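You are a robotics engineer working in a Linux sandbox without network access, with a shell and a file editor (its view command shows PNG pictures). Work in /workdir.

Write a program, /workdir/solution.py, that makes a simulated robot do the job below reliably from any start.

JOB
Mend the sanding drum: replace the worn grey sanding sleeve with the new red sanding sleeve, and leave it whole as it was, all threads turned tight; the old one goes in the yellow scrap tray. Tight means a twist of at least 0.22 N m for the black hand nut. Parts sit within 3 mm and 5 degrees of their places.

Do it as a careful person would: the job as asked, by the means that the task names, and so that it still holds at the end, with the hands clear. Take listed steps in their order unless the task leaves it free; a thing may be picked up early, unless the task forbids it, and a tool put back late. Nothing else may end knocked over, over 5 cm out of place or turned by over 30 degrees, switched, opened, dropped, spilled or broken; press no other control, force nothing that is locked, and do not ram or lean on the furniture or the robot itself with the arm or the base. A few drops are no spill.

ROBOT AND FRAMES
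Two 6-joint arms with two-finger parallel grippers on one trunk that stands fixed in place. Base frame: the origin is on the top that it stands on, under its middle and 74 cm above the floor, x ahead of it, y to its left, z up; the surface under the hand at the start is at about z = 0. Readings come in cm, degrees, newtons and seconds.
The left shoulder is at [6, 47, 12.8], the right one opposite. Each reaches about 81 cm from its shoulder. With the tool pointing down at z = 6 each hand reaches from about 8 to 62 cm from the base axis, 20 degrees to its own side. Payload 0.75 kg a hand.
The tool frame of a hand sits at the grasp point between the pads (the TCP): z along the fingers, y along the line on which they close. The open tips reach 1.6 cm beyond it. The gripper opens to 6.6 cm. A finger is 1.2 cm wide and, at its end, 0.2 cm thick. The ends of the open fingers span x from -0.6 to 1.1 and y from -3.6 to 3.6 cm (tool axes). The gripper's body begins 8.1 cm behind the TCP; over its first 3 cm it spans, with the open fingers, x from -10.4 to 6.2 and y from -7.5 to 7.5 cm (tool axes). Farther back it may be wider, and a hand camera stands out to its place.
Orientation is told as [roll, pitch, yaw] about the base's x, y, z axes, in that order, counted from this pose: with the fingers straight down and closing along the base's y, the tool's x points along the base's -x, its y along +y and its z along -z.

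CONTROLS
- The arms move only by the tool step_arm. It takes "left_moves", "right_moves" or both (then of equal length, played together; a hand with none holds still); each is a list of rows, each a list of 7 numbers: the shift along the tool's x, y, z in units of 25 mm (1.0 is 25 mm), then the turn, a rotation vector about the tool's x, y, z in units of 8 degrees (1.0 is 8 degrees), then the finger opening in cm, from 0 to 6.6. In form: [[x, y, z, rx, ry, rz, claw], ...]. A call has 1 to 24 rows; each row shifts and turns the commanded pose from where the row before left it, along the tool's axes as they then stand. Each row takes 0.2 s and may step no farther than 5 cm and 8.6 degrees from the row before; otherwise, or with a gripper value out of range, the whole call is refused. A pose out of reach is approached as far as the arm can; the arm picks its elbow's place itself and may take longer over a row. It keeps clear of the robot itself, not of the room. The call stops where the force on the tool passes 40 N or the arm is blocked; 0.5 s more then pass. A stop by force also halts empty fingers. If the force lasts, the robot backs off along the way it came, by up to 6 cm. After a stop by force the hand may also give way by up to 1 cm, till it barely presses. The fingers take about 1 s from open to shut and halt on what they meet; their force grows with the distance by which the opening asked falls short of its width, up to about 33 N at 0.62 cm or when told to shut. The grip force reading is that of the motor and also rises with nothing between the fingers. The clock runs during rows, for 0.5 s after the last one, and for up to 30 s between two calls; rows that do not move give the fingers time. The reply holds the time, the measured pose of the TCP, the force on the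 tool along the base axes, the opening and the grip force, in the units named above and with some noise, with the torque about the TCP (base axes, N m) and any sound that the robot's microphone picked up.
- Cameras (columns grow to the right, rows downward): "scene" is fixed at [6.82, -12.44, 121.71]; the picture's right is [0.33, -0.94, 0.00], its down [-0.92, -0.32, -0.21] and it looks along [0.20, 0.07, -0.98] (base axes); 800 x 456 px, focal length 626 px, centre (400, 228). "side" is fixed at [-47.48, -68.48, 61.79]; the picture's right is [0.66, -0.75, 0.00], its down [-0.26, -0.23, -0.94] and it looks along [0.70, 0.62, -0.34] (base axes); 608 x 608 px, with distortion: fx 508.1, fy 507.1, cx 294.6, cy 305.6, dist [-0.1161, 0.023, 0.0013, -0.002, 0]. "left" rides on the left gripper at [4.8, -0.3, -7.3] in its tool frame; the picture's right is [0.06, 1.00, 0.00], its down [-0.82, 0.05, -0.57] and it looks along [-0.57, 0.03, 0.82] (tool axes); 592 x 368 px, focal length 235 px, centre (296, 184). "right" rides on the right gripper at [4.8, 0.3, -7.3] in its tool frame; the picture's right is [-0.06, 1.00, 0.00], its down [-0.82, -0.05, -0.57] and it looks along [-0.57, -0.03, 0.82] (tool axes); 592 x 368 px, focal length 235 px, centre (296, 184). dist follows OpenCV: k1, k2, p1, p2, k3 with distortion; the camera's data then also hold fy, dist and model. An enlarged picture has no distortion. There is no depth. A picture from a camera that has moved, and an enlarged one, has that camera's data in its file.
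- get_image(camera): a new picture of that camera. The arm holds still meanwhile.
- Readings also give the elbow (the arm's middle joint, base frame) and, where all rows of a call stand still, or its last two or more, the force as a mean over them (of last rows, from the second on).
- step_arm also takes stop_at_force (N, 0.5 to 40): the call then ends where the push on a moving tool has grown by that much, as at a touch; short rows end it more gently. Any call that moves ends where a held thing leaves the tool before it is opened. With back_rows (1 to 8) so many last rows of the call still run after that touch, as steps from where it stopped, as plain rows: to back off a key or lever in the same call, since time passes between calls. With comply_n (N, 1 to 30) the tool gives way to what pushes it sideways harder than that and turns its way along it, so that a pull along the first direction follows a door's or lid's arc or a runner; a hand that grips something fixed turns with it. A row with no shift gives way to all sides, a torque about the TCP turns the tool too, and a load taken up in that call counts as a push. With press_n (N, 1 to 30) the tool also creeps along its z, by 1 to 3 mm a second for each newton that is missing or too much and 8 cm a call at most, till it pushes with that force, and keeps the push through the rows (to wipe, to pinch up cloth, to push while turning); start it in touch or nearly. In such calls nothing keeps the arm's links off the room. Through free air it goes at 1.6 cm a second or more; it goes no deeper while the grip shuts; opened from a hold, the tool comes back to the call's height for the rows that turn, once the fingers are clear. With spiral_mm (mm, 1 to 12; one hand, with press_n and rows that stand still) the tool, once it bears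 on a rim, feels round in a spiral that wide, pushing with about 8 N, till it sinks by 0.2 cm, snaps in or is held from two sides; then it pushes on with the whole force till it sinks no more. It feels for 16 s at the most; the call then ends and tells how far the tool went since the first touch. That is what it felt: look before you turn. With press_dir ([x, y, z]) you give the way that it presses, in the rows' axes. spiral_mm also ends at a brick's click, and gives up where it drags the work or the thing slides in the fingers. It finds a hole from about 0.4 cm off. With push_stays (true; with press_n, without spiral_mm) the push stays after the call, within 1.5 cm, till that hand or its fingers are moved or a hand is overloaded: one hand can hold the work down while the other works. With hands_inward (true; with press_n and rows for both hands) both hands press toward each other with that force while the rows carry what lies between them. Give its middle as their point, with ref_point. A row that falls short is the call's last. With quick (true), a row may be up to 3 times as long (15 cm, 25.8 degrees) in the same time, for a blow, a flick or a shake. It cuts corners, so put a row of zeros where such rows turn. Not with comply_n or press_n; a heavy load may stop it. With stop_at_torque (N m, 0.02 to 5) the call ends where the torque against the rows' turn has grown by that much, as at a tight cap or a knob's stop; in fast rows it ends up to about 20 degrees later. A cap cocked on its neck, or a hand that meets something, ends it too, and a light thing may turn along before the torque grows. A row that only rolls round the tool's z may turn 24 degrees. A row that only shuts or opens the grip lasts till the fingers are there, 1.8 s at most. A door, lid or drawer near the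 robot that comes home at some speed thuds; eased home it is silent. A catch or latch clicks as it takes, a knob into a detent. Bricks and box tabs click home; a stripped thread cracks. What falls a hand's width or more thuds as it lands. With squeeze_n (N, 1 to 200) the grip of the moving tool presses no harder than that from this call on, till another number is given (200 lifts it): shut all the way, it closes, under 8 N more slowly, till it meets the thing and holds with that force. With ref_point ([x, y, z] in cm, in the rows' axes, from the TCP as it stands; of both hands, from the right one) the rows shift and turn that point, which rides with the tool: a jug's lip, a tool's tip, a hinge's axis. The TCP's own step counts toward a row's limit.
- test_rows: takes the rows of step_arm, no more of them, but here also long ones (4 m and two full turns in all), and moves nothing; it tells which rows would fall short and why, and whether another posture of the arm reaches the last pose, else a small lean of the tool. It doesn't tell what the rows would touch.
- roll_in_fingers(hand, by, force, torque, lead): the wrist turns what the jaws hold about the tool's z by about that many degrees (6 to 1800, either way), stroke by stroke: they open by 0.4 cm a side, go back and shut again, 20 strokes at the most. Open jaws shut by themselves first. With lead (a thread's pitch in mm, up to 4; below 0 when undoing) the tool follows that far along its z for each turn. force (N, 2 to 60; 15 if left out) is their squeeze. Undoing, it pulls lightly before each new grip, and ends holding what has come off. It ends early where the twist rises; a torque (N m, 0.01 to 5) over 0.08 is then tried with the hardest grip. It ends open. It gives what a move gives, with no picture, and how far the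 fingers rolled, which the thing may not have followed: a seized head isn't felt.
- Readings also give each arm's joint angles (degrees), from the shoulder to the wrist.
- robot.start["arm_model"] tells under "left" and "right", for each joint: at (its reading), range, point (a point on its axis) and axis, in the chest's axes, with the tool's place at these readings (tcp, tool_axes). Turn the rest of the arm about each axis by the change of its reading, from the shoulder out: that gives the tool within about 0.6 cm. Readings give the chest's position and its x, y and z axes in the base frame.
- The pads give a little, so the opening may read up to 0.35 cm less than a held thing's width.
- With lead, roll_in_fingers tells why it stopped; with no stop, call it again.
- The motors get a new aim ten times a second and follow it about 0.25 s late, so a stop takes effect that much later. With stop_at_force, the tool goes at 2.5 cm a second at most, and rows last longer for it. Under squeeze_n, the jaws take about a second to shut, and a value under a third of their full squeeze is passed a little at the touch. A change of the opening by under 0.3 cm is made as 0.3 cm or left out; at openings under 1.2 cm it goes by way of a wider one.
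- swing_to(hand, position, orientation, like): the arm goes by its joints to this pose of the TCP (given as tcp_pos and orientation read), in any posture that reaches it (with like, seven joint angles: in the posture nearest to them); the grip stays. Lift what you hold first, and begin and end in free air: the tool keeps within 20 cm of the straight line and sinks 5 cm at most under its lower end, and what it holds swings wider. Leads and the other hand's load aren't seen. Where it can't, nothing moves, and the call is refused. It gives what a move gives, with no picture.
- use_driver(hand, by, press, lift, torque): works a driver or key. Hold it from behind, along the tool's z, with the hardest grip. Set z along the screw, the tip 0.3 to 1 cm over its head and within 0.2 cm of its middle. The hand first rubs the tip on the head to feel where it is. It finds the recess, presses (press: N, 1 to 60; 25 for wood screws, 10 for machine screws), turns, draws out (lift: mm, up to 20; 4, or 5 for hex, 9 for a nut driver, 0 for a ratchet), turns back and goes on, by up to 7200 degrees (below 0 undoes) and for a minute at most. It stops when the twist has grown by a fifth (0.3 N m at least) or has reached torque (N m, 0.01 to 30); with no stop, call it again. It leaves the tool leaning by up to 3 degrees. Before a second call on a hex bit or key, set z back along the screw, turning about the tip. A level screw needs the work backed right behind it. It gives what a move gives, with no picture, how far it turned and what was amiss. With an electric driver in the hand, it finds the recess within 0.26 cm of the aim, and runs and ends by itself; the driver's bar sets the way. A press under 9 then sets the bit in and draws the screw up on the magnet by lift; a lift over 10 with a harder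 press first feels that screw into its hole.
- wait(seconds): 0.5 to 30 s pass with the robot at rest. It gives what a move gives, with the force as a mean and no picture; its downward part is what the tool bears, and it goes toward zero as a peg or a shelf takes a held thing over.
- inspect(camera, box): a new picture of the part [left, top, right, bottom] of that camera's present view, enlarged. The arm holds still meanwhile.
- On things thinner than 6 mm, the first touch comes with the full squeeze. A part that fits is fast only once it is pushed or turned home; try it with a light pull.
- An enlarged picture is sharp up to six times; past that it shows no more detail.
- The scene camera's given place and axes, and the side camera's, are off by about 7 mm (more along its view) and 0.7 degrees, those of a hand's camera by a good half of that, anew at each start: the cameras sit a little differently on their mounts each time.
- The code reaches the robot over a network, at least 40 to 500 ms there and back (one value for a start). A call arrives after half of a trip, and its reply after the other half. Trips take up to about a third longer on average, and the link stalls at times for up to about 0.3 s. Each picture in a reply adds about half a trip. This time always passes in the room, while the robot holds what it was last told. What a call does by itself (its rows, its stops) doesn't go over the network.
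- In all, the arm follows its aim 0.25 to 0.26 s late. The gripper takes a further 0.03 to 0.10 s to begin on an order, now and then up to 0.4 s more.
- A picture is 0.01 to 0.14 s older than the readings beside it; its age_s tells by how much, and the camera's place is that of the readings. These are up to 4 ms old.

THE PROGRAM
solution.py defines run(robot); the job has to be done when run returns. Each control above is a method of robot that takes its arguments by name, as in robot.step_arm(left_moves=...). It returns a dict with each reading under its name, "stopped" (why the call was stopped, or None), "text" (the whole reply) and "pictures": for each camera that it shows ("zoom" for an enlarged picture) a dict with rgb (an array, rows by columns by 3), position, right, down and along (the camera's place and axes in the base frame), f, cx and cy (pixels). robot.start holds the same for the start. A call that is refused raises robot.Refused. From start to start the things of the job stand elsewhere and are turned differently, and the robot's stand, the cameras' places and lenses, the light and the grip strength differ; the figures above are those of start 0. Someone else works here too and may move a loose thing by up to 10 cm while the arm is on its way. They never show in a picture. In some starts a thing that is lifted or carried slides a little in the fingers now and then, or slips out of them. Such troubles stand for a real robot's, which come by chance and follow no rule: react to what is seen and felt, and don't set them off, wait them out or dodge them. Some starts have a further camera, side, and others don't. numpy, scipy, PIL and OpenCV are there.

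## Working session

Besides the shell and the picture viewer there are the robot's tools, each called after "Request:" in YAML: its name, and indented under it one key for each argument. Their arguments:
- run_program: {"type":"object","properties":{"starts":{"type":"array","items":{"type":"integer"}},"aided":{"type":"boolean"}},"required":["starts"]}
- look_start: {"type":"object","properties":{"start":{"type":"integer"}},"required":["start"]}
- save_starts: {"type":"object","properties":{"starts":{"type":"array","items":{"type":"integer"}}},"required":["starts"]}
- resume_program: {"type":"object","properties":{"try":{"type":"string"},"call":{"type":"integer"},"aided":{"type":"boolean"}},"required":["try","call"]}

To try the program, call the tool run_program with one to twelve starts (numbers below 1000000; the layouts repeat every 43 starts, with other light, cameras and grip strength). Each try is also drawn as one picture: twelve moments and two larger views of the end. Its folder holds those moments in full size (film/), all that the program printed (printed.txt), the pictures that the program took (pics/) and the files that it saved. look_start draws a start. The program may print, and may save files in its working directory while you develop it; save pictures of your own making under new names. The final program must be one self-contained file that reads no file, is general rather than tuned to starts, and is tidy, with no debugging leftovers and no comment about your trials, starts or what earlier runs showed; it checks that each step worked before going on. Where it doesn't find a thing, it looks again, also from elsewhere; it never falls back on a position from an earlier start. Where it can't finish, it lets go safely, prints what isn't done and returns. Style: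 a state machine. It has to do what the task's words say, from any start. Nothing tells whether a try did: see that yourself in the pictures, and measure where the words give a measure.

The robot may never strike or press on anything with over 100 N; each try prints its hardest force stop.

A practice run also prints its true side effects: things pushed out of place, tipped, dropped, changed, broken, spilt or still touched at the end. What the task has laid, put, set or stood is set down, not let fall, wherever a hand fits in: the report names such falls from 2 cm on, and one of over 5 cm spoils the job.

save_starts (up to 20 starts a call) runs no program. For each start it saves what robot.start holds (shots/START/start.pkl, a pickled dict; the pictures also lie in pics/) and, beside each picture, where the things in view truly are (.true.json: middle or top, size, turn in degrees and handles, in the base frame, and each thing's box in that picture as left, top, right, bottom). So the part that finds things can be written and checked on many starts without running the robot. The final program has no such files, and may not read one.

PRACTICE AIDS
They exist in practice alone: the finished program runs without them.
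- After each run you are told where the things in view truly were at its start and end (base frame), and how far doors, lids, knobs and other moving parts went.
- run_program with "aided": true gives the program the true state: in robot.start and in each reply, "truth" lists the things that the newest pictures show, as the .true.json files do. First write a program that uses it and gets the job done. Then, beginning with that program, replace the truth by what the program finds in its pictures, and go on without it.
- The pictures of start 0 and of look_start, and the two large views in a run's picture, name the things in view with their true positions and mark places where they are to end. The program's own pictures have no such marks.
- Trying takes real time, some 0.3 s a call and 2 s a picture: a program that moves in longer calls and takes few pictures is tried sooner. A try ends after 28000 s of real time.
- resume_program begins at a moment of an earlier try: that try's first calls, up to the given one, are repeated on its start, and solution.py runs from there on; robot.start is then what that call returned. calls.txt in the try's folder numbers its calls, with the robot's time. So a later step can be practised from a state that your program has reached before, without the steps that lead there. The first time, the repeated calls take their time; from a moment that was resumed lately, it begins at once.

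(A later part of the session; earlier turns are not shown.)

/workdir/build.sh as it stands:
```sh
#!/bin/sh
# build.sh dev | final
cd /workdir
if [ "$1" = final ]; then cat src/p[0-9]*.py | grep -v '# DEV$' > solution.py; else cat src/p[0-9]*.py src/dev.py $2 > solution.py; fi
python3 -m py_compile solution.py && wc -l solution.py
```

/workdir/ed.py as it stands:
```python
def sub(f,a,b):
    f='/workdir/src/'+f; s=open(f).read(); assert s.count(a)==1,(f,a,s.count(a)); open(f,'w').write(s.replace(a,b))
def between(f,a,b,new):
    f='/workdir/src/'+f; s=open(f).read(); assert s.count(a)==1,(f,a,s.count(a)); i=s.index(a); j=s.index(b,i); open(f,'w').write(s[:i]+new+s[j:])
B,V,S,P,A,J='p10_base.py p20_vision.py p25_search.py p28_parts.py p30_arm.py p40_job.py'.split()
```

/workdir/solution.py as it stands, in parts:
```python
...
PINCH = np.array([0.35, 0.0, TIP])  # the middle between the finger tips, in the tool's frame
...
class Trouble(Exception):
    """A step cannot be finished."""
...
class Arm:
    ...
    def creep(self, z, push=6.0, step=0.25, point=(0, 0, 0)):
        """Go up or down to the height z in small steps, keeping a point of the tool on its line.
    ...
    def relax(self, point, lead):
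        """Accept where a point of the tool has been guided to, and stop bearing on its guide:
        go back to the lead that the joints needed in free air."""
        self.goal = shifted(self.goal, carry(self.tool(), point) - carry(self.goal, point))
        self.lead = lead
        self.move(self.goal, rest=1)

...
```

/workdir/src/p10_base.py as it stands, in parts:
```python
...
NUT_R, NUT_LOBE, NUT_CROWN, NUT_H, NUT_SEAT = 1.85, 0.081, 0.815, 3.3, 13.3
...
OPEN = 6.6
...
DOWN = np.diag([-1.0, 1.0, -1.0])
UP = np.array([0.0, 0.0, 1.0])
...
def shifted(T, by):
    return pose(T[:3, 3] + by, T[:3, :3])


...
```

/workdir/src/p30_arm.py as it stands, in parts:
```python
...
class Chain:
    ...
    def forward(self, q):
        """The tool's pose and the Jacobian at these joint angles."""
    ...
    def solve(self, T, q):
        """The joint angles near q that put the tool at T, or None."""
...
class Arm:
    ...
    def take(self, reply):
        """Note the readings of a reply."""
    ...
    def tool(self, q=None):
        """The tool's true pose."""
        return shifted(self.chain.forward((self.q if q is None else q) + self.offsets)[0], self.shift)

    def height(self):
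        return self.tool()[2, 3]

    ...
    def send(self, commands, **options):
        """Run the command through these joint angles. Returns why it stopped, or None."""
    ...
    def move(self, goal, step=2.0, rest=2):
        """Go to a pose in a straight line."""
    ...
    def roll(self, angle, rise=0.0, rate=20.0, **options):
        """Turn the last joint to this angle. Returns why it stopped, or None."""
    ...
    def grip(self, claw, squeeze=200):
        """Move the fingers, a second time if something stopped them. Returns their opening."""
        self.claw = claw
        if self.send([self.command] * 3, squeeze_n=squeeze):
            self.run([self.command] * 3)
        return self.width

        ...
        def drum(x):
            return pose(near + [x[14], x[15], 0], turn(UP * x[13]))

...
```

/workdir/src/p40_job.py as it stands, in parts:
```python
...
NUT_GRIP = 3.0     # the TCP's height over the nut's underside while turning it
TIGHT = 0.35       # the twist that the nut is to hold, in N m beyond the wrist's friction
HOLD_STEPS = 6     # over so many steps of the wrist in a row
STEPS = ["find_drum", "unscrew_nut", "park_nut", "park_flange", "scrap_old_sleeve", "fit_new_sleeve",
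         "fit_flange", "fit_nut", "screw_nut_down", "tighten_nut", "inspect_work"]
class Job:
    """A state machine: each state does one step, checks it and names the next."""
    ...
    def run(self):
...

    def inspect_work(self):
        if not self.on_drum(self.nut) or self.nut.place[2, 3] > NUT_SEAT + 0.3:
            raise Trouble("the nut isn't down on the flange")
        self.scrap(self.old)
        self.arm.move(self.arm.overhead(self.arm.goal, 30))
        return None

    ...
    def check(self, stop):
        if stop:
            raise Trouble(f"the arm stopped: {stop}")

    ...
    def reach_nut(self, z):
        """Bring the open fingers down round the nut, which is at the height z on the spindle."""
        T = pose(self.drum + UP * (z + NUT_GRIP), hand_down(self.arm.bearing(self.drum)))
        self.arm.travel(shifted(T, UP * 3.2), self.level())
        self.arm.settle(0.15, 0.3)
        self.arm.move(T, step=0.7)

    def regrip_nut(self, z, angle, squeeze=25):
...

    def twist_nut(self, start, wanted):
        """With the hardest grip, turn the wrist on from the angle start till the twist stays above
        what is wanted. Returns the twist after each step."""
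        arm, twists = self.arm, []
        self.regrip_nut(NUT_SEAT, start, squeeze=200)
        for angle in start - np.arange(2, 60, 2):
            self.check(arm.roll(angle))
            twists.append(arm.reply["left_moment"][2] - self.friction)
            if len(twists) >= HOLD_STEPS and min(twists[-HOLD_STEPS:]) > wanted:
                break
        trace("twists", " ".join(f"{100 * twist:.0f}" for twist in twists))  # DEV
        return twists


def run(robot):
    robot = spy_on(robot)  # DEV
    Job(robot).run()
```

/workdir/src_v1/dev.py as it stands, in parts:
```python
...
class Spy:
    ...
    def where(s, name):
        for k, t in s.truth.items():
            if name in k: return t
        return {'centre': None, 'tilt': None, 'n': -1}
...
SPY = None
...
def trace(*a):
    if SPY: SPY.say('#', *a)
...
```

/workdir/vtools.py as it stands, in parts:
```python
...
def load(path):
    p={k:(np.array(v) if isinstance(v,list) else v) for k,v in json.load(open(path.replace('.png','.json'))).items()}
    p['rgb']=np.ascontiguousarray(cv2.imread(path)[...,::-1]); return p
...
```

```bash
cd /workdir
cat > src/dev_styles.py <<'E'


# experiment: from the initial state, which way of turning gets the nut on, and where does it end
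def unscrew_nut(self):
    arm = self.arm
    def yaw():
        arm.robot.inspect(camera='left', box=[200, 60, 400, 260]); return (270 - SPY.where('nut')['yaw'] + 20) % 360 - 20
    def play(angles, shifts=None):
        base = arm.command.copy(); J = arm.chain.forward(arm.q + arm.offsets)[1]; out = []
        for k, a in enumerate(angles):
            q = base + (np.linalg.solve(J, np.r_[shifts[k], 0, 0, 0]) if shifts is not None else 0); q[5] += np.radians(a); out.append(q)
        stop = arm.send(out)
        m = arm.reply['left_moment'][2]
        if not stop:
            arm.claw = 5.4; q = base.copy(); q[5] += np.radians(angles[-1]); arm.send([arm.command] * 3 + [q] * 2)
            arm.goal = arm.tool(arm.command - arm.lead)
        return f'{100 * m:.0f}' + ('!' if stop else '')
    k = np.arange(1, 25)
    styles = {
        'slow': lambda: play(-2.0 * k),
        'fast': lambda: play([-16, -32, -48, -48]),
        'jig': lambda: play(-2.0 * k + 7 * (k % 2)),
        'down': lambda: play(-2.0 * k, np.outer(np.minimum(k / 4, 1), [0, 0, -0.8])),
        'up': lambda: play(-2.0 * k, np.outer(np.minimum(k / 4, 1), [0, 0, 0.5])),
        'wig': lambda: play(-2.0 * k, 0.5 * np.c_[np.cos(k * 1.2), np.sin(k * 1.2), 0 * k]),
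        'back': lambda: play(np.r_[5, 10, 15, 20, 20, 10, 0, -10, -20, -30, -40, -48, -48]),
    }
    names = list(styles)
    rng = np.random.default_rng(int(1000 * abs(self.drum[0])))
    self.reach_nut(NUT_SEAT)
    for r in range(6):
        line = []
        for name in rng.permutation(names):
            self.regrip_nut(NUT_SEAT, float(rng.uniform(-20, 70)), squeeze=200)
            m = styles[name]()
            line.append(f'{name}:{m}>{yaw():.0f}')
        trace('round', ' '.join(line))
    arm.grip(OPEN); arm.move(shifted(arm.goal, UP * 5), step=1.0)
    return None
Job.unscrew_nut = unscrew_nut
E
./build.sh dev src/dev_styles.py
```

```text
1677 solution.py
```

Request:
run_program:
  starts: [212,147,156,5,14]
  aided: true

```text
start 212: the program ran to its end; ended at 626 s after 330 calls; force stops 0; side effects: none; picture: runs/052_start212/film.png
truly, at the start (base frame, cm): new red sanding sleeve middle [9.7, 15.3, 3.8], turned -62.0 degrees; aluminium drum flange middle [30.8, 14.7, 12.7], turned -90.0 degrees; black hand nut middle [30.8, 14.7, 15.0], turned -90.0 degrees; worn grey sanding sleeve middle [30.8, 14.7, 8.4], turned -90.0 degrees; yellow scrap tray top [19.7, 29.2, 0.4], turned -86.0 degrees; leaflet middle [54.2, -44.8, 13.3], turned -90.0 degrees; yellow scrap tray middle [19.7, 29.2, 1.8], turned -86.0 degrees; leaflet middle [50.0, 22.7, 13.3], turned -92.0 degrees; cork backing block middle [21.8, -21.8, 1.5], turned -90.0 degrees; turned cherry bowl middle [34.8, -16.3, 2.8], turned -90.0 degrees
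truly, at the end (base frame, cm): new red sanding sleeve middle [9.7, 15.3, 3.8], turned -62.0 degrees; aluminium drum flange middle [30.8, 14.7, 12.7], turned -91.0 degrees; black hand nut middle [30.8, 14.7, 14.9], turned 165.0 degrees; worn grey sanding sleeve middle [30.8, 14.7, 8.3], turned -90.0 degrees; yellow scrap tray top [19.7, 29.2, 0.4], turned -86.0 degrees; leaflet middle [50.0, 22.7, 13.3], turned -92.0 degrees; yellow scrap tray middle [19.7, 29.2, 1.8], turned -86.0 degrees; leaflet middle [54.2, -44.8, 13.3], turned -90.0 degrees; turned cherry bowl middle [34.8, -16.3, 2.8], turned -90.0 degrees; cork backing block middle [21.8, -21.8, 1.5], turned -90.0 degrees
The drum has its new sleeve, the nut is tight and the old sleeve is in the tray.

start 147: the program ran to its end; ended at 587 s after 321 calls; force stops 0; side effects: none; picture: runs/052_start147/film.png
truly, at the start (base frame, cm): new red sanding sleeve middle [23.3, 2.0, 3.8], turned 50.0 degrees; aluminium drum flange middle [30.8, 14.7, 12.7], turned -90.0 degrees; black hand nut middle [30.8, 14.7, 15.0], turned -90.0 degrees; worn grey sanding sleeve middle [30.8, 14.7, 8.4], turned -90.0 degrees; yellow scrap tray top [32.8, 29.0, 0.4], turned -101.0 degrees; leaflet middle [54.2, -44.8, 13.3], turned -90.0 degrees; yellow scrap tray middle [32.8, 29.0, 1.8], turned -101.0 degrees; leaflet middle [52.8, 21.2, 13.3], turned -88.0 degrees; cork backing block middle [21.8, -21.8, 1.5], turned -90.0 degrees; turned cherry bowl middle [34.8, -16.3, 2.8], turned -90.0 degrees
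truly, at the end (base frame, cm): new red sanding sleeve middle [23.3, 2.0, 3.8], turned 50.0 degrees; aluminium drum flange middle [30.8, 14.7, 12.7], turned -91.0 degrees; black hand nut middle [30.8, 14.7, 14.9], turned 165.0 degrees; worn grey sanding sleeve middle [30.8, 14.7, 8.3], turned -90.0 degrees; yellow scrap tray top [32.8, 29.0, 0.4], turned -101.0 degrees; yellow scrap tray middle [32.8, 29.0, 1.8], turned -101.0 degrees; leaflet middle [52.8, 21.2, 13.3], turned -88.0 degrees; leaflet middle [54.2, -44.8, 13.3], turned -90.0 degrees; turned cherry bowl middle [34.8, -16.3, 2.8], turned -90.0 degrees; cork backing block middle [21.8, -21.8, 1.5], turned -90.0 degrees
The drum has its new sleeve, the nut is tight and the old sleeve is in the tray.

start 156: the program ran to its end; ended at 679 s after 338 calls; force stops 0; side effects: none; picture: runs/052_start156/film.png
truly, at the start (base frame, cm): new red sanding sleeve middle [19.0, 9.6, 3.8], turned -85.0 degrees; aluminium drum flange middle [40.8, 14.7, 12.7], turned -90.0 degrees; black hand nut middle [40.8, 14.7, 15.0], turned -90.0 degrees; worn grey sanding sleeve middle [40.8, 14.7, 8.4], turned -90.0 degrees; yellow scrap tray top [34.4, 31.2, 0.4], turned -117.0 degrees; yellow scrap tray middle [34.4, 31.2, 1.8], turned -117.0 degrees; leaflet middle [56.6, 21.7, 13.3], turned -90.0 degrees; cork backing block middle [31.8, -21.8, 1.5], turned -90.0 degrees; leaflet middle [64.2, -44.8, 13.3], turned -90.0 degrees
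truly, at the end (base frame, cm): new red sanding sleeve middle [19.0, 9.6, 3.8], turned -85.0 degrees; aluminium drum flange middle [40.8, 14.7, 12.7], turned -90.0 degrees; black hand nut middle [40.8, 14.7, 14.9], turned 165.0 degrees; worn grey sanding sleeve middle [40.8, 14.7, 8.3], turned -90.0 degrees; yellow scrap tray top [34.4, 31.2, 0.4], turned -117.0 degrees; leaflet middle [56.6, 21.7, 13.3], turned -90.0 degrees; yellow scrap tray middle [34.4, 31.2, 1.8], turned -117.0 degrees; turned cherry bowl middle [44.8, -16.3, 2.8], turned -90.0 degrees; cork backing block middle [31.8, -21.8, 1.5], turned -90.0 degrees; leaflet middle [64.2, -44.8, 13.3], turned -90.0 degrees
The drum has its new sleeve, the nut is tight and the old sleeve is in the tray.

start 5: the program ran to its end; ended at 561 s after 338 calls; force stops 0; side effects: none; picture: runs/052_start5/film.png
truly, at the start (base frame, cm): new red sanding sleeve middle [41.5, 6.6, 3.8], turned 170.0 degrees; aluminium drum flange middle [35.8, 19.7, 12.7], turned -90.0 degrees; black hand nut middle [35.8, 19.7, 15.0], turned -90.0 degrees; worn grey sanding sleeve middle [35.8, 19.7, 8.4], turned -90.0 degrees; yellow scrap tray top [21.2, 33.6, 0.4], turned -101.0 degrees; yellow scrap tray middle [21.2, 33.6, 1.8], turned -101.0 degrees; leaflet middle [57.4, 33.2, 13.3], turned -85.0 degrees; leaflet middle [59.2, -39.8, 13.3], turned -90.0 degrees; cork backing block middle [26.8, -16.8, 1.5], turned -90.0 degrees
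truly, at the end (base frame, cm): new red sanding sleeve middle [41.5, 6.6, 3.8], turned 170.0 degrees; aluminium drum flange middle [35.8, 19.7, 12.7], turned -91.0 degrees; black hand nut middle [35.8, 19.7, 14.9], turned 165.0 degrees; worn grey sanding sleeve middle [35.8, 19.7, 8.3], turned -90.0 degrees; yellow scrap tray top [21.2, 33.6, 0.4], turned -101.0 degrees; leaflet middle [57.4, 33.2, 13.3], turned -85.0 degrees; yellow scrap tray middle [21.2, 33.6, 1.8], turned -101.0 degrees; turned cherry bowl middle [39.8, -11.3, 2.8], turned -90.0 degrees; leaflet middle [59.2, -39.8, 13.3], turned -90.0 degrees; cork backing block middle [26.8, -16.8, 1.5], turned -90.0 degrees
The drum has its new sleeve, the nut is tight and the old sleeve is in the tray.

start 14: the program ran to its end; ended at 572 s after 320 calls; force stops 0; side effects: none; picture: runs/052_start14/film.png
truly, at the start (base frame, cm): new red sanding sleeve middle [36.5, 3.1, 3.8], turned 96.0 degrees; aluminium drum flange middle [35.8, 14.7, 12.7], turned -90.0 degrees; black hand nut middle [35.8, 14.7, 15.0], turned -90.0 degrees; worn grey sanding sleeve middle [35.8, 14.7, 8.4], turned -90.0 degrees; yellow scrap tray top [24.9, 31.5, 0.4], turned -103.0 degrees; yellow scrap tray middle [24.9, 31.5, 1.8], turned -103.0 degrees; leaflet middle [59.2, -44.8, 13.3], turned -90.0 degrees; leaflet middle [54.4, 16.0, 13.3], turned -83.0 degrees; cork backing block middle [26.8, -21.8, 1.5], turned -90.0 degrees; turned cherry bowl middle [39.8, -16.3, 2.8], turned -90.0 degrees
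truly, at the end (base frame, cm): new red sanding sleeve middle [36.5, 3.1, 3.8], turned 96.0 degrees; aluminium drum flange middle [35.7, 14.7, 12.7], turned -90.0 degrees; black hand nut middle [35.8, 14.7, 14.9], turned 165.0 degrees; worn grey sanding sleeve middle [35.8, 14.7, 8.3], turned -90.0 degrees; yellow scrap tray top [24.9, 31.5, 0.4], turned -103.0 degrees; leaflet middle [54.4, 16.0, 13.3], turned -83.0 degrees; yellow scrap tray middle [24.9, 31.5, 1.8], turned -103.0 degrees; turned cherry bowl middle [39.8, -16.3, 2.8], turned -90.0 degrees; leaflet middle [59.2, -44.8, 13.3], turned -90.0 degrees; cork backing block middle [26.8, -21.8, 1.5], turned -90.0 degrees
The drum has its new sleeve, the nut is tight and the old sleeve is in the tray.
```

```bash
cd /workdir && for d in runs/052_start*; do echo $d; grep "^# round" $d/trace.txt | cut -c9-160 | head -4; done
```

```text
runs/052_start14
jig:17>46 back:92>49 fast:83>52 up:99>54 down:18>101 wig:113>105 slow:93>105
wig:80>105 down:88>105 jig:97>105 back:87>104 slow:75>105 fast:84>105 up:114>105
back:88>105 down:115>105 up:91>105 jig:114>105 wig:72>105 slow:106>105 fast:86>105
slow:78>105 jig:75>105 wig:111>105 down:80>105 back:106>105 fast:85>105 up:83>105
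runs/052_start147
down:8>47 jig:86>49 fast:63>49 wig:47>78 slow:61>78 back:78>78 up:83>78
slow:66>80 back:88>69 fast:76>69 up:83>70 jig:65>70 down:69>105 wig:70>105
jig:63>105 slow:79>105 wig:81>105 up:74>105 fast:77>105 back:58>105 down:87>105
up:83>105 back:83>105 fast:65>105 jig:60>105 down:60>105 wig:78>105 slow:73>105
runs/052_start156
slow:100>43 up:82>48 back:74>52 wig:29>85 jig:89>85 fast:96>105 down:87>105
fast:103>105 back:97>105 wig:86>105 up:100>105 down:110>105 jig:78>105 slow:94>105
down:75>105 jig:102>105 fast:90>105 slow:123>105 up:90>105 back:96>105 wig:101>105
up:105>105 down:86>105 slow:84>105 wig:79>105 jig:96>105 fast:110>105 back:89>105
runs/052_start212
wig:21>44 fast:94>45 jig:91>46 slow:87>50 back:84>52 down:13>99 up:77>99
wig:72>105 down:86>105 back:90>105 up:38>105 jig:82>105 fast:65>105 slow:76>105
down:59>105 slow:68>105 jig:81>105 wig:88>105 back:93>105 up:77>105 fast:78>105
wig:80>105 back:83>105 jig:82>105 slow:82>105 up:87>105 down:83>105 fast:63>105
runs/052_start5
wig:12>45 down:12>73 up:62>73 slow:59>80 fast:63>80 jig:70>80 back:77>80
down:64>105 jig:70>105 up:87>105 back:89>105 slow:102>105 fast:75>105 wig:86>105
back:81>105 down:79>105 up:83>105 wig:49>105 slow:86>105 jig:70>105 fast:82>105
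back:71>105 up:63>105 fast:73>105 jig:92>105 slow:89>105 wig:66>105 down:75>105
```

```bash
cd /workdir && grep -il "crack\|sound" runs/052_start*/trace.txt; grep -h "squeeze_n" runs/052_start14/trace.txt | tail -2 | cut -c1-250
cat > src/dev_press.py <<'E'


# experiment: twist against angle while pressing down
def tighten_nut(self):
    arm = self.arm
    def yaw():
        arm.robot.inspect(camera='left', box=[200, 60, 400, 260]); return SPY.where('nut')['yaw'] % 360
    def push(at, step, count, limit, down=0.0):
        out, high = [], 0
        if down:
            arm.move(shifted(arm.goal, -UP * down), step=0.3)
        for k in range(count):
            at += step
            stop = arm.roll(at); m = arm.reply['left_moment'][2]
            out.append((f'({yaw():.0f},{arm.force[2]:.0f}N)' if k % 3 == 0 else '') + f'{100 * m:.0f}')
            high = high + 1 if -np.sign(step) * m > limit else 0
            if stop or high >= (4 if down else 1): break
        return at, ' '.join(out) + f' ({yaw():.0f},z{arm.height():.1f})'
    for r in range(4):
        self.regrip_nut(NUT_SEAT, 70 if r % 2 else 40, squeeze=200)
        trace('round press', push(70 if r % 2 else 40, -4, 22, 0.5, 0.8)[1])
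    self.regrip_nut(NUT_SEAT, 0, squeeze=200)
    trace('round fwd', push(0, -2, 6, 0.7)[1])
    arm.grip(5.4); arm.take(arm.robot.wait(seconds=20))
    self.regrip_nut(NUT_SEAT, 30, squeeze=200)
    at, out = push(30, 1.5, 14, 2); trace('round back', out)
    trace('round back pressed', push(at, 3, 16, 2, 0.8)[1])
    arm.grip(OPEN); arm.move(shifted(arm.goal, UP * 5), step=1.0)
    return None
Job.tighten_nut = tighten_nut
E
./build.sh dev src/dev_press.py
```

```text
315 step_arm n3 {'squeeze_n': 200} t563.0 [36.12, 14.72, 16.05] [2.4, 0.3, -40.9] F[4.7, -2.3, 1.9] Mz-0.02 w3.84 g32.9 
319 step_arm n3 {'squeeze_n': 200} t569.6 [36.05, 14.72, 16.02] [1.3, 1.8, -89.1] F[1.9, -1.2, 0.9] Mz-0.02 w6.6 g0.0 
1667 solution.py
```

Request:
run_program:
  starts: [212,147,156,5,14]
  aided: true

```text
start 212: the program ran to its end; ended at 1004 s after 581 calls; force stops 0; side effects: none; picture: runs/053_start212/film.png
truly, at the start (base frame, cm): new red sanding sleeve middle [9.7, 15.3, 3.8], turned -62.0 degrees; aluminium drum flange middle [30.8, 14.7, 12.7], turned -90.0 degrees; black hand nut middle [30.8, 14.7, 15.0], turned -90.0 degrees; worn grey sanding sleeve middle [30.8, 14.7, 8.4], turned -90.0 degrees; yellow scrap tray top [19.7, 29.2, 0.4], turned -86.0 degrees; leaflet middle [54.2, -44.8, 13.3], turned -90.0 degrees; yellow scrap tray middle [19.7, 29.2, 1.8], turned -86.0 degrees; leaflet middle [50.0, 22.7, 13.3], turned -92.0 degrees; cork backing block middle [21.8, -21.8, 1.5], turned -90.0 degrees; turned cherry bowl middle [34.8, -16.3, 2.8], turned -90.0 degrees
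truly, at the end (base frame, cm): rubber drum core middle [30.8, 14.7, 8.3], turned -90.0 degrees; new red sanding sleeve middle [30.8, 14.7, 8.3], turned -33.0 degrees; aluminium drum flange middle [30.7, 14.7, 12.7], turned 35.0 degrees; black hand nut middle [30.8, 14.7, 14.9], turned 70.0 degrees; worn grey sanding sleeve middle [20.4, 28.3, 4.2], turned -90.0 degrees; yellow scrap tray top [19.7, 29.2, 0.4], turned -86.0 degrees; leaflet middle [50.0, 22.7, 13.3], turned -92.0 degrees; yellow scrap tray middle [19.7, 29.2, 1.8], turned -86.0 degrees; leaflet middle [54.2, -44.8, 13.3], turned -90.0 degrees; turned cherry bowl middle [34.8, -16.3, 2.8], turned -90.0 degrees; cork backing block middle [21.8, -21.8, 1.5], turned -90.0 degrees
The drum has its new sleeve, the nut is tight and the old sleeve is in the tray.

start 147: the program ran to its end; ended at 955 s after 572 calls; force stops 0; side effects: none; picture: runs/053_start147/film.png
truly, at the start (base frame, cm): new red sanding sleeve middle [23.3, 2.0, 3.8], turned 50.0 degrees; aluminium drum flange middle [30.8, 14.7, 12.7], turned -90.0 degrees; black hand nut middle [30.8, 14.7, 15.0], turned -90.0 degrees; worn grey sanding sleeve middle [30.8, 14.7, 8.4], turned -90.0 degrees; yellow scrap tray top [32.8, 29.0, 0.4], turned -101.0 degrees; leaflet middle [54.2, -44.8, 13.3], turned -90.0 degrees; yellow scrap tray middle [32.8, 29.0, 1.8], turned -101.0 degrees; leaflet middle [52.8, 21.2, 13.3], turned -88.0 degrees; cork backing block middle [21.8, -21.8, 1.5], turned -90.0 degrees; turned cherry bowl middle [34.8, -16.3, 2.8], turned -90.0 degrees
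truly, at the end (base frame, cm): rubber drum core middle [30.8, 14.7, 8.3], turned -90.0 degrees; new red sanding sleeve middle [30.8, 14.6, 8.3], turned 70.0 degrees; aluminium drum flange middle [30.7, 14.7, 12.7], turned -82.0 degrees; black hand nut middle [30.8, 14.7, 14.9], turned 72.0 degrees; worn grey sanding sleeve middle [32.7, 28.9, 4.2], turned -72.0 degrees; yellow scrap tray top [32.8, 29.0, 0.4], turned -101.0 degrees; yellow scrap tray middle [32.8, 29.0, 1.8], turned -101.0 degrees; leaflet middle [52.8, 21.2, 13.3], turned -88.0 degrees; leaflet middle [54.2, -44.8, 13.3], turned -90.0 degrees; turned cherry bowl middle [34.8, -16.3, 2.8], turned -90.0 degrees; cork backing block middle [21.8, -21.8, 1.5], turned -90.0 degrees
The drum has its new sleeve, the nut is tight and the old sleeve is in the tray.

start 156: the program ran to its end; ended at 1259 s after 684 calls; force stops 0; side effects: none; picture: runs/053_start156/film.png
truly, at the start (base frame, cm): new red sanding sleeve middle [19.0, 9.6, 3.8], turned -85.0 degrees; aluminium drum flange middle [40.8, 14.7, 12.7], turned -90.0 degrees; black hand nut middle [40.8, 14.7, 15.0], turned -90.0 degrees; worn grey sanding sleeve middle [40.8, 14.7, 8.4], turned -90.0 degrees; yellow scrap tray top [34.4, 31.2, 0.4], turned -117.0 degrees; yellow scrap tray middle [34.4, 31.2, 1.8], turned -117.0 degrees; leaflet middle [56.6, 21.7, 13.3], turned -90.0 degrees; cork backing block middle [31.8, -21.8, 1.5], turned -90.0 degrees; leaflet middle [64.2, -44.8, 13.3], turned -90.0 degrees
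truly, at the end (base frame, cm): rubber drum core middle [40.8, 14.7, 8.3], turned -90.0 degrees; new red sanding sleeve middle [40.7, 14.6, 8.3], turned -64.0 degrees; aluminium drum flange middle [40.7, 14.7, 12.7], turned -85.0 degrees; black hand nut middle [40.8, 14.7, 14.9], turned 26.0 degrees; worn grey sanding sleeve middle [34.4, 31.3, 4.2], turned -74.0 degrees; yellow scrap tray top [34.4, 31.2, 0.4], turned -117.0 degrees; leaflet middle [56.6, 21.7, 13.3], turned -90.0 degrees; yellow scrap tray middle [34.4, 31.2, 1.8], turned -117.0 degrees; turned cherry bowl middle [44.8, -16.3, 2.8], turned -90.0 degrees; cork backing block middle [31.8, -21.8, 1.5], turned -90.0 degrees; leaflet middle [64.2, -44.8, 13.3], turned -90.0 degrees
fit_new_sleeve: the new sleeve isn't as it was
fit_nut: the nut doesn't go on
The drum has its new sleeve, the nut is tight and the old sleeve is in the tray.

start 5: the program ran to its end; ended at 880 s after 574 calls; force stops 0; side effects: none; picture: runs/053_start5/film.png
truly, at the start (base frame, cm): new red sanding sleeve middle [41.5, 6.6, 3.8], turned 170.0 degrees; aluminium drum flange middle [35.8, 19.7, 12.7], turned -90.0 degrees; black hand nut middle [35.8, 19.7, 15.0], turned -90.0 degrees; worn grey sanding sleeve middle [35.8, 19.7, 8.4], turned -90.0 degrees; yellow scrap tray top [21.2, 33.6, 0.4], turned -101.0 degrees; yellow scrap tray middle [21.2, 33.6, 1.8], turned -101.0 degrees; leaflet middle [57.4, 33.2, 13.3], turned -85.0 degrees; leaflet middle [59.2, -39.8, 13.3], turned -90.0 degrees; cork backing block middle [26.8, -16.8, 1.5], turned -90.0 degrees
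truly, at the end (base frame, cm): rubber drum core middle [35.8, 19.7, 8.3], turned -90.0 degrees; new red sanding sleeve middle [35.7, 19.6, 8.3], turned 177.0 degrees; aluminium drum flange middle [35.7, 19.7, 12.7], turned -87.0 degrees; black hand nut middle [35.8, 19.7, 14.9], turned 53.0 degrees; worn grey sanding sleeve middle [22.7, 32.2, 4.2], turned -88.0 degrees; yellow scrap tray top [21.2, 33.6, 0.4], turned -101.0 degrees; leaflet middle [57.4, 33.2, 13.3], turned -85.0 degrees; yellow scrap tray middle [21.2, 33.6, 1.8], turned -101.0 degrees; turned cherry bowl middle [39.8, -11.3, 2.8], turned -90.0 degrees; leaflet middle [59.2, -39.8, 13.3], turned -90.0 degrees; cork backing block middle [26.8, -16.8, 1.5], turned -90.0 degrees
The drum has its new sleeve, the nut is tight and the old sleeve is in the tray.

start 14: the program ran to its end; ended at 937 s after 584 calls; force stops 0; side effects: none; picture: runs/053_start14/film.png
truly, at the start (base frame, cm): new red sanding sleeve middle [36.5, 3.1, 3.8], turned 96.0 degrees; aluminium drum flange middle [35.8, 14.7, 12.7], turned -90.0 degrees; black hand nut middle [35.8, 14.7, 15.0], turned -90.0 degrees; worn grey sanding sleeve middle [35.8, 14.7, 8.4], turned -90.0 degrees; yellow scrap tray top [24.9, 31.5, 0.4], turned -103.0 degrees; yellow scrap tray middle [24.9, 31.5, 1.8], turned -103.0 degrees; leaflet middle [59.2, -44.8, 13.3], turned -90.0 degrees; leaflet middle [54.4, 16.0, 13.3], turned -83.0 degrees; cork backing block middle [26.8, -21.8, 1.5], turned -90.0 degrees; turned cherry bowl middle [39.8, -16.3, 2.8], turned -90.0 degrees
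truly, at the end (base frame, cm): rubber drum core middle [35.8, 14.7, 8.3], turned -90.0 degrees; new red sanding sleeve middle [35.9, 14.7, 8.3], turned 107.0 degrees; aluminium drum flange middle [35.8, 14.7, 12.7], turned -80.0 degrees; black hand nut middle [35.8, 14.7, 14.9], turned 84.0 degrees; worn grey sanding sleeve middle [25.0, 31.5, 4.2], turned -82.0 degrees; leaflet middle [54.4, 16.0, 13.3], turned -83.0 degrees; yellow scrap tray middle [25.0, 31.4, 1.8], turned -104.0 degrees; turned cherry bowl middle [39.8, -16.3, 2.8], turned -90.0 degrees; leaflet middle [59.2, -44.8, 13.3], turned -90.0 degrees; cork backing block middle [26.8, -21.8, 1.5], turned -90.0 degrees
The drum has its new sleeve, the nut is tight and the old sleeve is in the tray.
```

```bash
cd /workdir && for d in runs/053_start*; do echo $d; grep "^# round" $d/trace.txt | cut -c9-260; done; python3 - <<'E'
import pickle
f=open('/workdir/runs/053_start212/views.pkl','rb')
last=None
while True:
    try: v=pickle.load(f)
    except EOFError: break
    last=v
print({k:t for k,t in last['truth'].items() if 'core' in k or 'nut' in k or 'flange' in k})
E
```

```text
runs/053_start14
press (162,16N)11 12 23 (150,8N)9 13 11 (138,8N)4 4 8 (126,8N)5 7 9 (114,9N)9 13 14 (102,8N)9 15 11 (90,9N)15 15 19 (78,8N)16 (78,z16.2)
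press (75,20N)12 5 14 (63,11N)15 14 21 (52,9N)17 15 19 (39,14N)19 20 22 (28,14N)26 25 45 (20,9N)78 96 96 (20,8N)90 (20,z16.3)
press (20,11N)92 99 88 (20,6N)84 (20,z16.3)
press (20,17N)85 74 90 (20,12N)111 (20,z16.1)
fwd (20,4N)42 85 (20,z16.4)
back (21,5N)-25 -49 -71 (23,1N)-87 -87 -99 (26,2N)-104 -40 -66 (31,2N)-87 -92 -89 (33,1N)-88 -92 (34,z16.3)
back pressed (39,16N)-13 -23 -19 (48,7N)-27 -39 -11 (57,10N)-17 -17 -13 (66,10N)-13 -11 -13 (75,13N)-8 -8 -6 (84,4N)-17 (84,z16.2)
runs/053_start147
press (159,18N)11 13 7 (147,13N)13 7 9 (135,11N)1 5 6 (123,17N)9 8 7 (111,14N)7 6 10 (99,14N)10 11 4 (87,14N)8 17 16 (75,13N)9 (75,z16.3)
press (71,15N)10 13 14 (59,12N)12 15 14 (48,14N)17 14 18 (36,13N)18 15 15 (24,16N)17 25 36 (17,7N)57 73 88 (17,7N)71 (17,z16.4)
press (17,15N)79 78 66 (17,6N)60 (17,z16.5)
press (17,16N)65 51 61 (17,15N)81 (17,z16.3)
fwd (17,0N)44 78 (17,z16.3)
back (17,2N)-28 -62 -68 (18,0N)-72 -70 -69 (19,0N)-68 -63 -58 (20,0N)-55 -56 -65 (21,-0N)-70 -67 (22,z16.3)
back pressed (27,14N)-15 -33 -41 (35,5N)-39 -39 -42 (44,5N)-40 -30 -37 (53,5N)-32 -36 -42 (62,8N)-21 -19 -19 (71,9N)-18 (72,z16.3)
runs/053_start156
press (108,8N)9 13 21 (97,5N)8 16 7 (85,4N)7 7 12 (73,14N)7 12 6 (61,14N)9 12 7 (49,4N)15 9 4 (37,5N)15 11 16 (25,10N)15 (25,z16.3)
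press (21,10N)14 19 17 (9,9N)27 22 26 (358,10N)23 32 27 (346,13N)19 23 47 (337,1N)85 25 55 (325,11N)87 85 88 (325,z16.0)
press (325,13N)77 89 111 (325,8N)100 (325,z16.5)
press (325,15N)94 122 94 (325,11N)81 (325,z16.4)
fwd (325,7N)50 93 (325,z16.3)
back (325,0N)-36 -60 -84 (327,0N)-73 -73 -78 (329,0N)-77 -80 -85 (331,2N)-87 -91 -97 (334,1N)-100 -88 (335,z16.2)
back pressed (341,15N)-17 -16 -15 (350,14N)-13 -15 -18 (359,14N)-15 -11 -10 (8,15N)-15 -8 -14 (17,14N)-9 -7 -16 (26,14N)-9 (26,z16.1)
runs/053_start212
press (163,12N)5 8 8 (151,9N)8 10 3 (139,9N)4 3 10 (127,8N)8 8 11 (115,11N)4 12 13 (103,10N)4 15 23 (92,5N)23 22 12 (79,11N)17 (79,z16.3)
press (76,20N)4 8 8 (64,13N)6 12 14 (52,13N)17 18 14 (40,14N)14 13 17 (28,15N)17 24 28 (16,14N)23 62 82 (14,9N)85 69 (14,z16.2)
press (14,10N)76 88 79 (14,4N)68 (14,z16.3)
press (14,18N)71 62 57 (14,12N)74 (14,z16.5)
fwd (14,3N)33 89 (14,z16.6)
back (14,3N)-23 -48 -75 (16,-0N)-77 -70 -67 (17,-0N)-56 -55 -62 (18,0N)-66 -72 -74 (19,0N)-77 -79 (20,z16.2)
back pressed (25,12N)-29 -39 -42 (34,12N)-25 -20 -23 (43,13N)-20 -21 -24 (52,9N)-22 -20 -21 (61,9N)-20 -21 -23 (70,9N)-17 (70,z16.2)
runs/053_start5
press (148,13N)8 10 9 (137,11N)11 7 6 (125,12N)6 7 5 (113,15N)7 7 2 (101,12N)5 7 10 (89,11N)6 8 11 (77,9N)9 14 13 (65,6N)19 (65,z16.4)
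press (62,16N)11 6 11 (50,13N)11 15 15 (38,12N)11 17 15 (27,11N)16 17 15 (15,16N)20 22 21 (3,16N)21 52 57 (2,10N)78 92 (2,z16.5)
press (2,7N)55 74 88 (2,5N)80 (2,z16.3)
press (3,4N)69 79 67 (2,4N)48 58 80 (2,6N)70 70 (2,z16.1)
fwd (2,5N)51 70 72 (2,z16.5)
back (3,8N)-32 -49 -55 (4,1N)-61 -62 -70 (4,1N)-81 -69 -87 (4,4N)-67 -67 -59 (4,-0N)-63 -65 (4,z16.4)
back pressed (9,16N)-14 -20 -26 (17,11N)-23 -15 -25 (26,6N)-25 -26 -26 (35,6N)-27 -16 -9 (44,7N)-18 -21 -15 (53,8N)-15 (53,z16.4)
{'aluminium drum flange': {'name': 'aluminium drum flange', 'centre': [30.8, 14.7, 12.7], 'size': [5.0, 4.8, 1.2], 'yaw': 30.0, 'tilt': 0, 'foot_top_z': [12.1, 13.3], 'n': 358}, 'black hand nut': {'name': 'black hand nut', 'centre': [30.8, 14.7, 15.7], 'size': [4.0, 4.0, 3.3], 'yaw': -171.0, 'tilt': 0, 'foot_top_z': [14.1, 17.4], 'n': 358}, 'rubber drum core': {'name': 'rubber drum core', 'centre': [30.8, 14.7, 8.3], 'size': [3.9, 3.9, 7.5], 'yaw': -90.0, 'tilt': 0, 'foot_top_z': [4.6, 12.1], 'n': 358}}
```

```bash
cd /workdir
python3 - <<'E'
from ed import *
J='p40_job.py'
s=open('src/'+J).read()
a=s.index('    def tighten_nut(self):'); b=s.index('    def inspect_work(self):')
s=s[:a]+'''    def tighten_nut(self):
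        """Turn the nut on till it stands fast against three fresh grips in a row."""
        arm, fast = self.arm, 0
        if self.failures:
            self.reach_nut(NUT_SEAT)
        wanted = TIGHT if self.failures < 2 else 0.7 * TIGHT
        for stroke in range(14):
            twists = self.twist_nut(50 - 25 * (stroke % 3), wanted)
            fast = fast + 1 if len(twists) <= 3 else 0
            if fast == 3:
                break
        arm.grip(OPEN)
        arm.move(shifted(arm.goal, UP * 5), step=1.0)
        if max(twists) < wanted / 2:
            return self.screw_nut_down
        if fast < 3:
            raise Trouble("the nut isn't tight yet")
        print(f"The nut stands fast against {twists[-1]:.2f} N m.")
        return self.inspect_work

'''+s[b:]
a=s.index('    def twist_nut(self'); b=s.index('\n\ndef run(robot):')
s=s[:a]+'''    def twist_nut(self, start, wanted):
        """Turn the wrist on from the angle start till the twist passes what is wanted, pressing the
        nut down so that it doesn't bind short of its end. Returns the twist after each step."""
        arm, twists = self.arm, []
        self.regrip_nut(NUT_SEAT, start, squeeze=200)
        free = arm.lead
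        arm.creep(arm.height() - 1.0, push=11)
        pressed = arm.force[2]  # DEV
        for angle in start - np.arange(2, 62, 2):
            self.check(arm.roll(angle))
            twists.append(arm.reply["left_moment"][2] - self.friction)
            if twists[-1] > wanted:
                break
        trace("twists", f"{pressed:.0f}N..{arm.force[2]:.0f}N", " ".join(f"{100 * twist:.0f}" for twist in twists))  # DEV
        arm.relax(PINCH, free)
        return twists
'''+s[b:]
old='''TIGHT = 0.35       # the twist that the nut is to hold, in N m beyond the wrist's friction
HOLD_STEPS = 6     # over so many steps of the wrist in a row
'''
assert old in s
s=s.replace(old,'''TIGHT = 0.4        # the twist that the nut is to stand, in N m beyond the wrist's friction
''')
open('src/'+J,'w').write(s)
E
cat > src/dev_tight.py <<'E'


# after the job: does the nut go on any farther under a hard press, and what does it take to undo it
_inspect = Job.inspect_work
def inspect_work(self):
    _inspect(self)
    arm = self.arm
    def yaw():
        arm.robot.inspect(camera='left', box=[200, 60, 400, 260]); return SPY.where('nut')['yaw'] % 360
    self.reach_nut(NUT_SEAT); self.regrip_nut(NUT_SEAT, 70, squeeze=200)
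    y0, out = yaw(), []
    for angle in (71, 72, 73):
        arm.roll(angle); out.append(arm.reply['left_moment'][2])
    y1 = yaw()
    for start in (60, 30):
        self.regrip_nut(NUT_SEAT, start, squeeze=200); free = arm.lead
        arm.creep(arm.height() - 1.0, push=16); arm.roll(start - 25, rate=3); arm.relax(PINCH, free)
    trace('undo', y0, ' '.join(f'{-100 * v:.0f}' for v in out), y1, 'pressed on to', yaw())
    arm.grip(OPEN); arm.move(shifted(arm.goal, UP * 5), step=1.0)
Job.inspect_work = inspect_work
E
./build.sh dev src/dev_tight.py && grep -n "HOLD_STEPS\|TIGHT" solution.py && grep -n "def tighten_nut" -A22 solution.py | head -30
```

```text
1661 solution.py
977:TIGHT = 0.4        # the twist that the nut is to stand, in N m beyond the wrist's friction
1142:        wanted = TIGHT if self.failures < 2 else 0.7 * TIGHT
1137:    def tighten_nut(self):
1138-        """Turn the nut on till it stands fast against three fresh grips in a row."""
1139-        arm, fast = self.arm, 0
1140-        if self.failures:
1141-            self.reach_nut(NUT_SEAT)
1142-        wanted = TIGHT if self.failures < 2 else 0.7 * TIGHT
1143-        for stroke in range(14):
1144-            twists = self.twist_nut(50 - 25 * (stroke % 3), wanted)
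1145-            fast = fast + 1 if len(twists) <= 3 else 0
1146-            if fast == 3:
1147-                break
1148-        arm.grip(OPEN)
1149-        arm.move(shifted(arm.goal, UP * 5), step=1.0)
1150-        if max(twists) < wanted / 2:
1151-            return self.screw_nut_down
1152-        if fast < 3:
1153-            raise Trouble("the nut isn't tight yet")
1154-        print(f"The nut stands fast against {twists[-1]:.2f} N m.")
1155-        return self.inspect_work
1156-
1157-    def inspect_work(self):
1158-        if not self.on_drum(self.nut) or self.nut.place[2, 3] > NUT_SEAT + 0.3:
1159-            raise Trouble("the nut isn't down on the flange")
```

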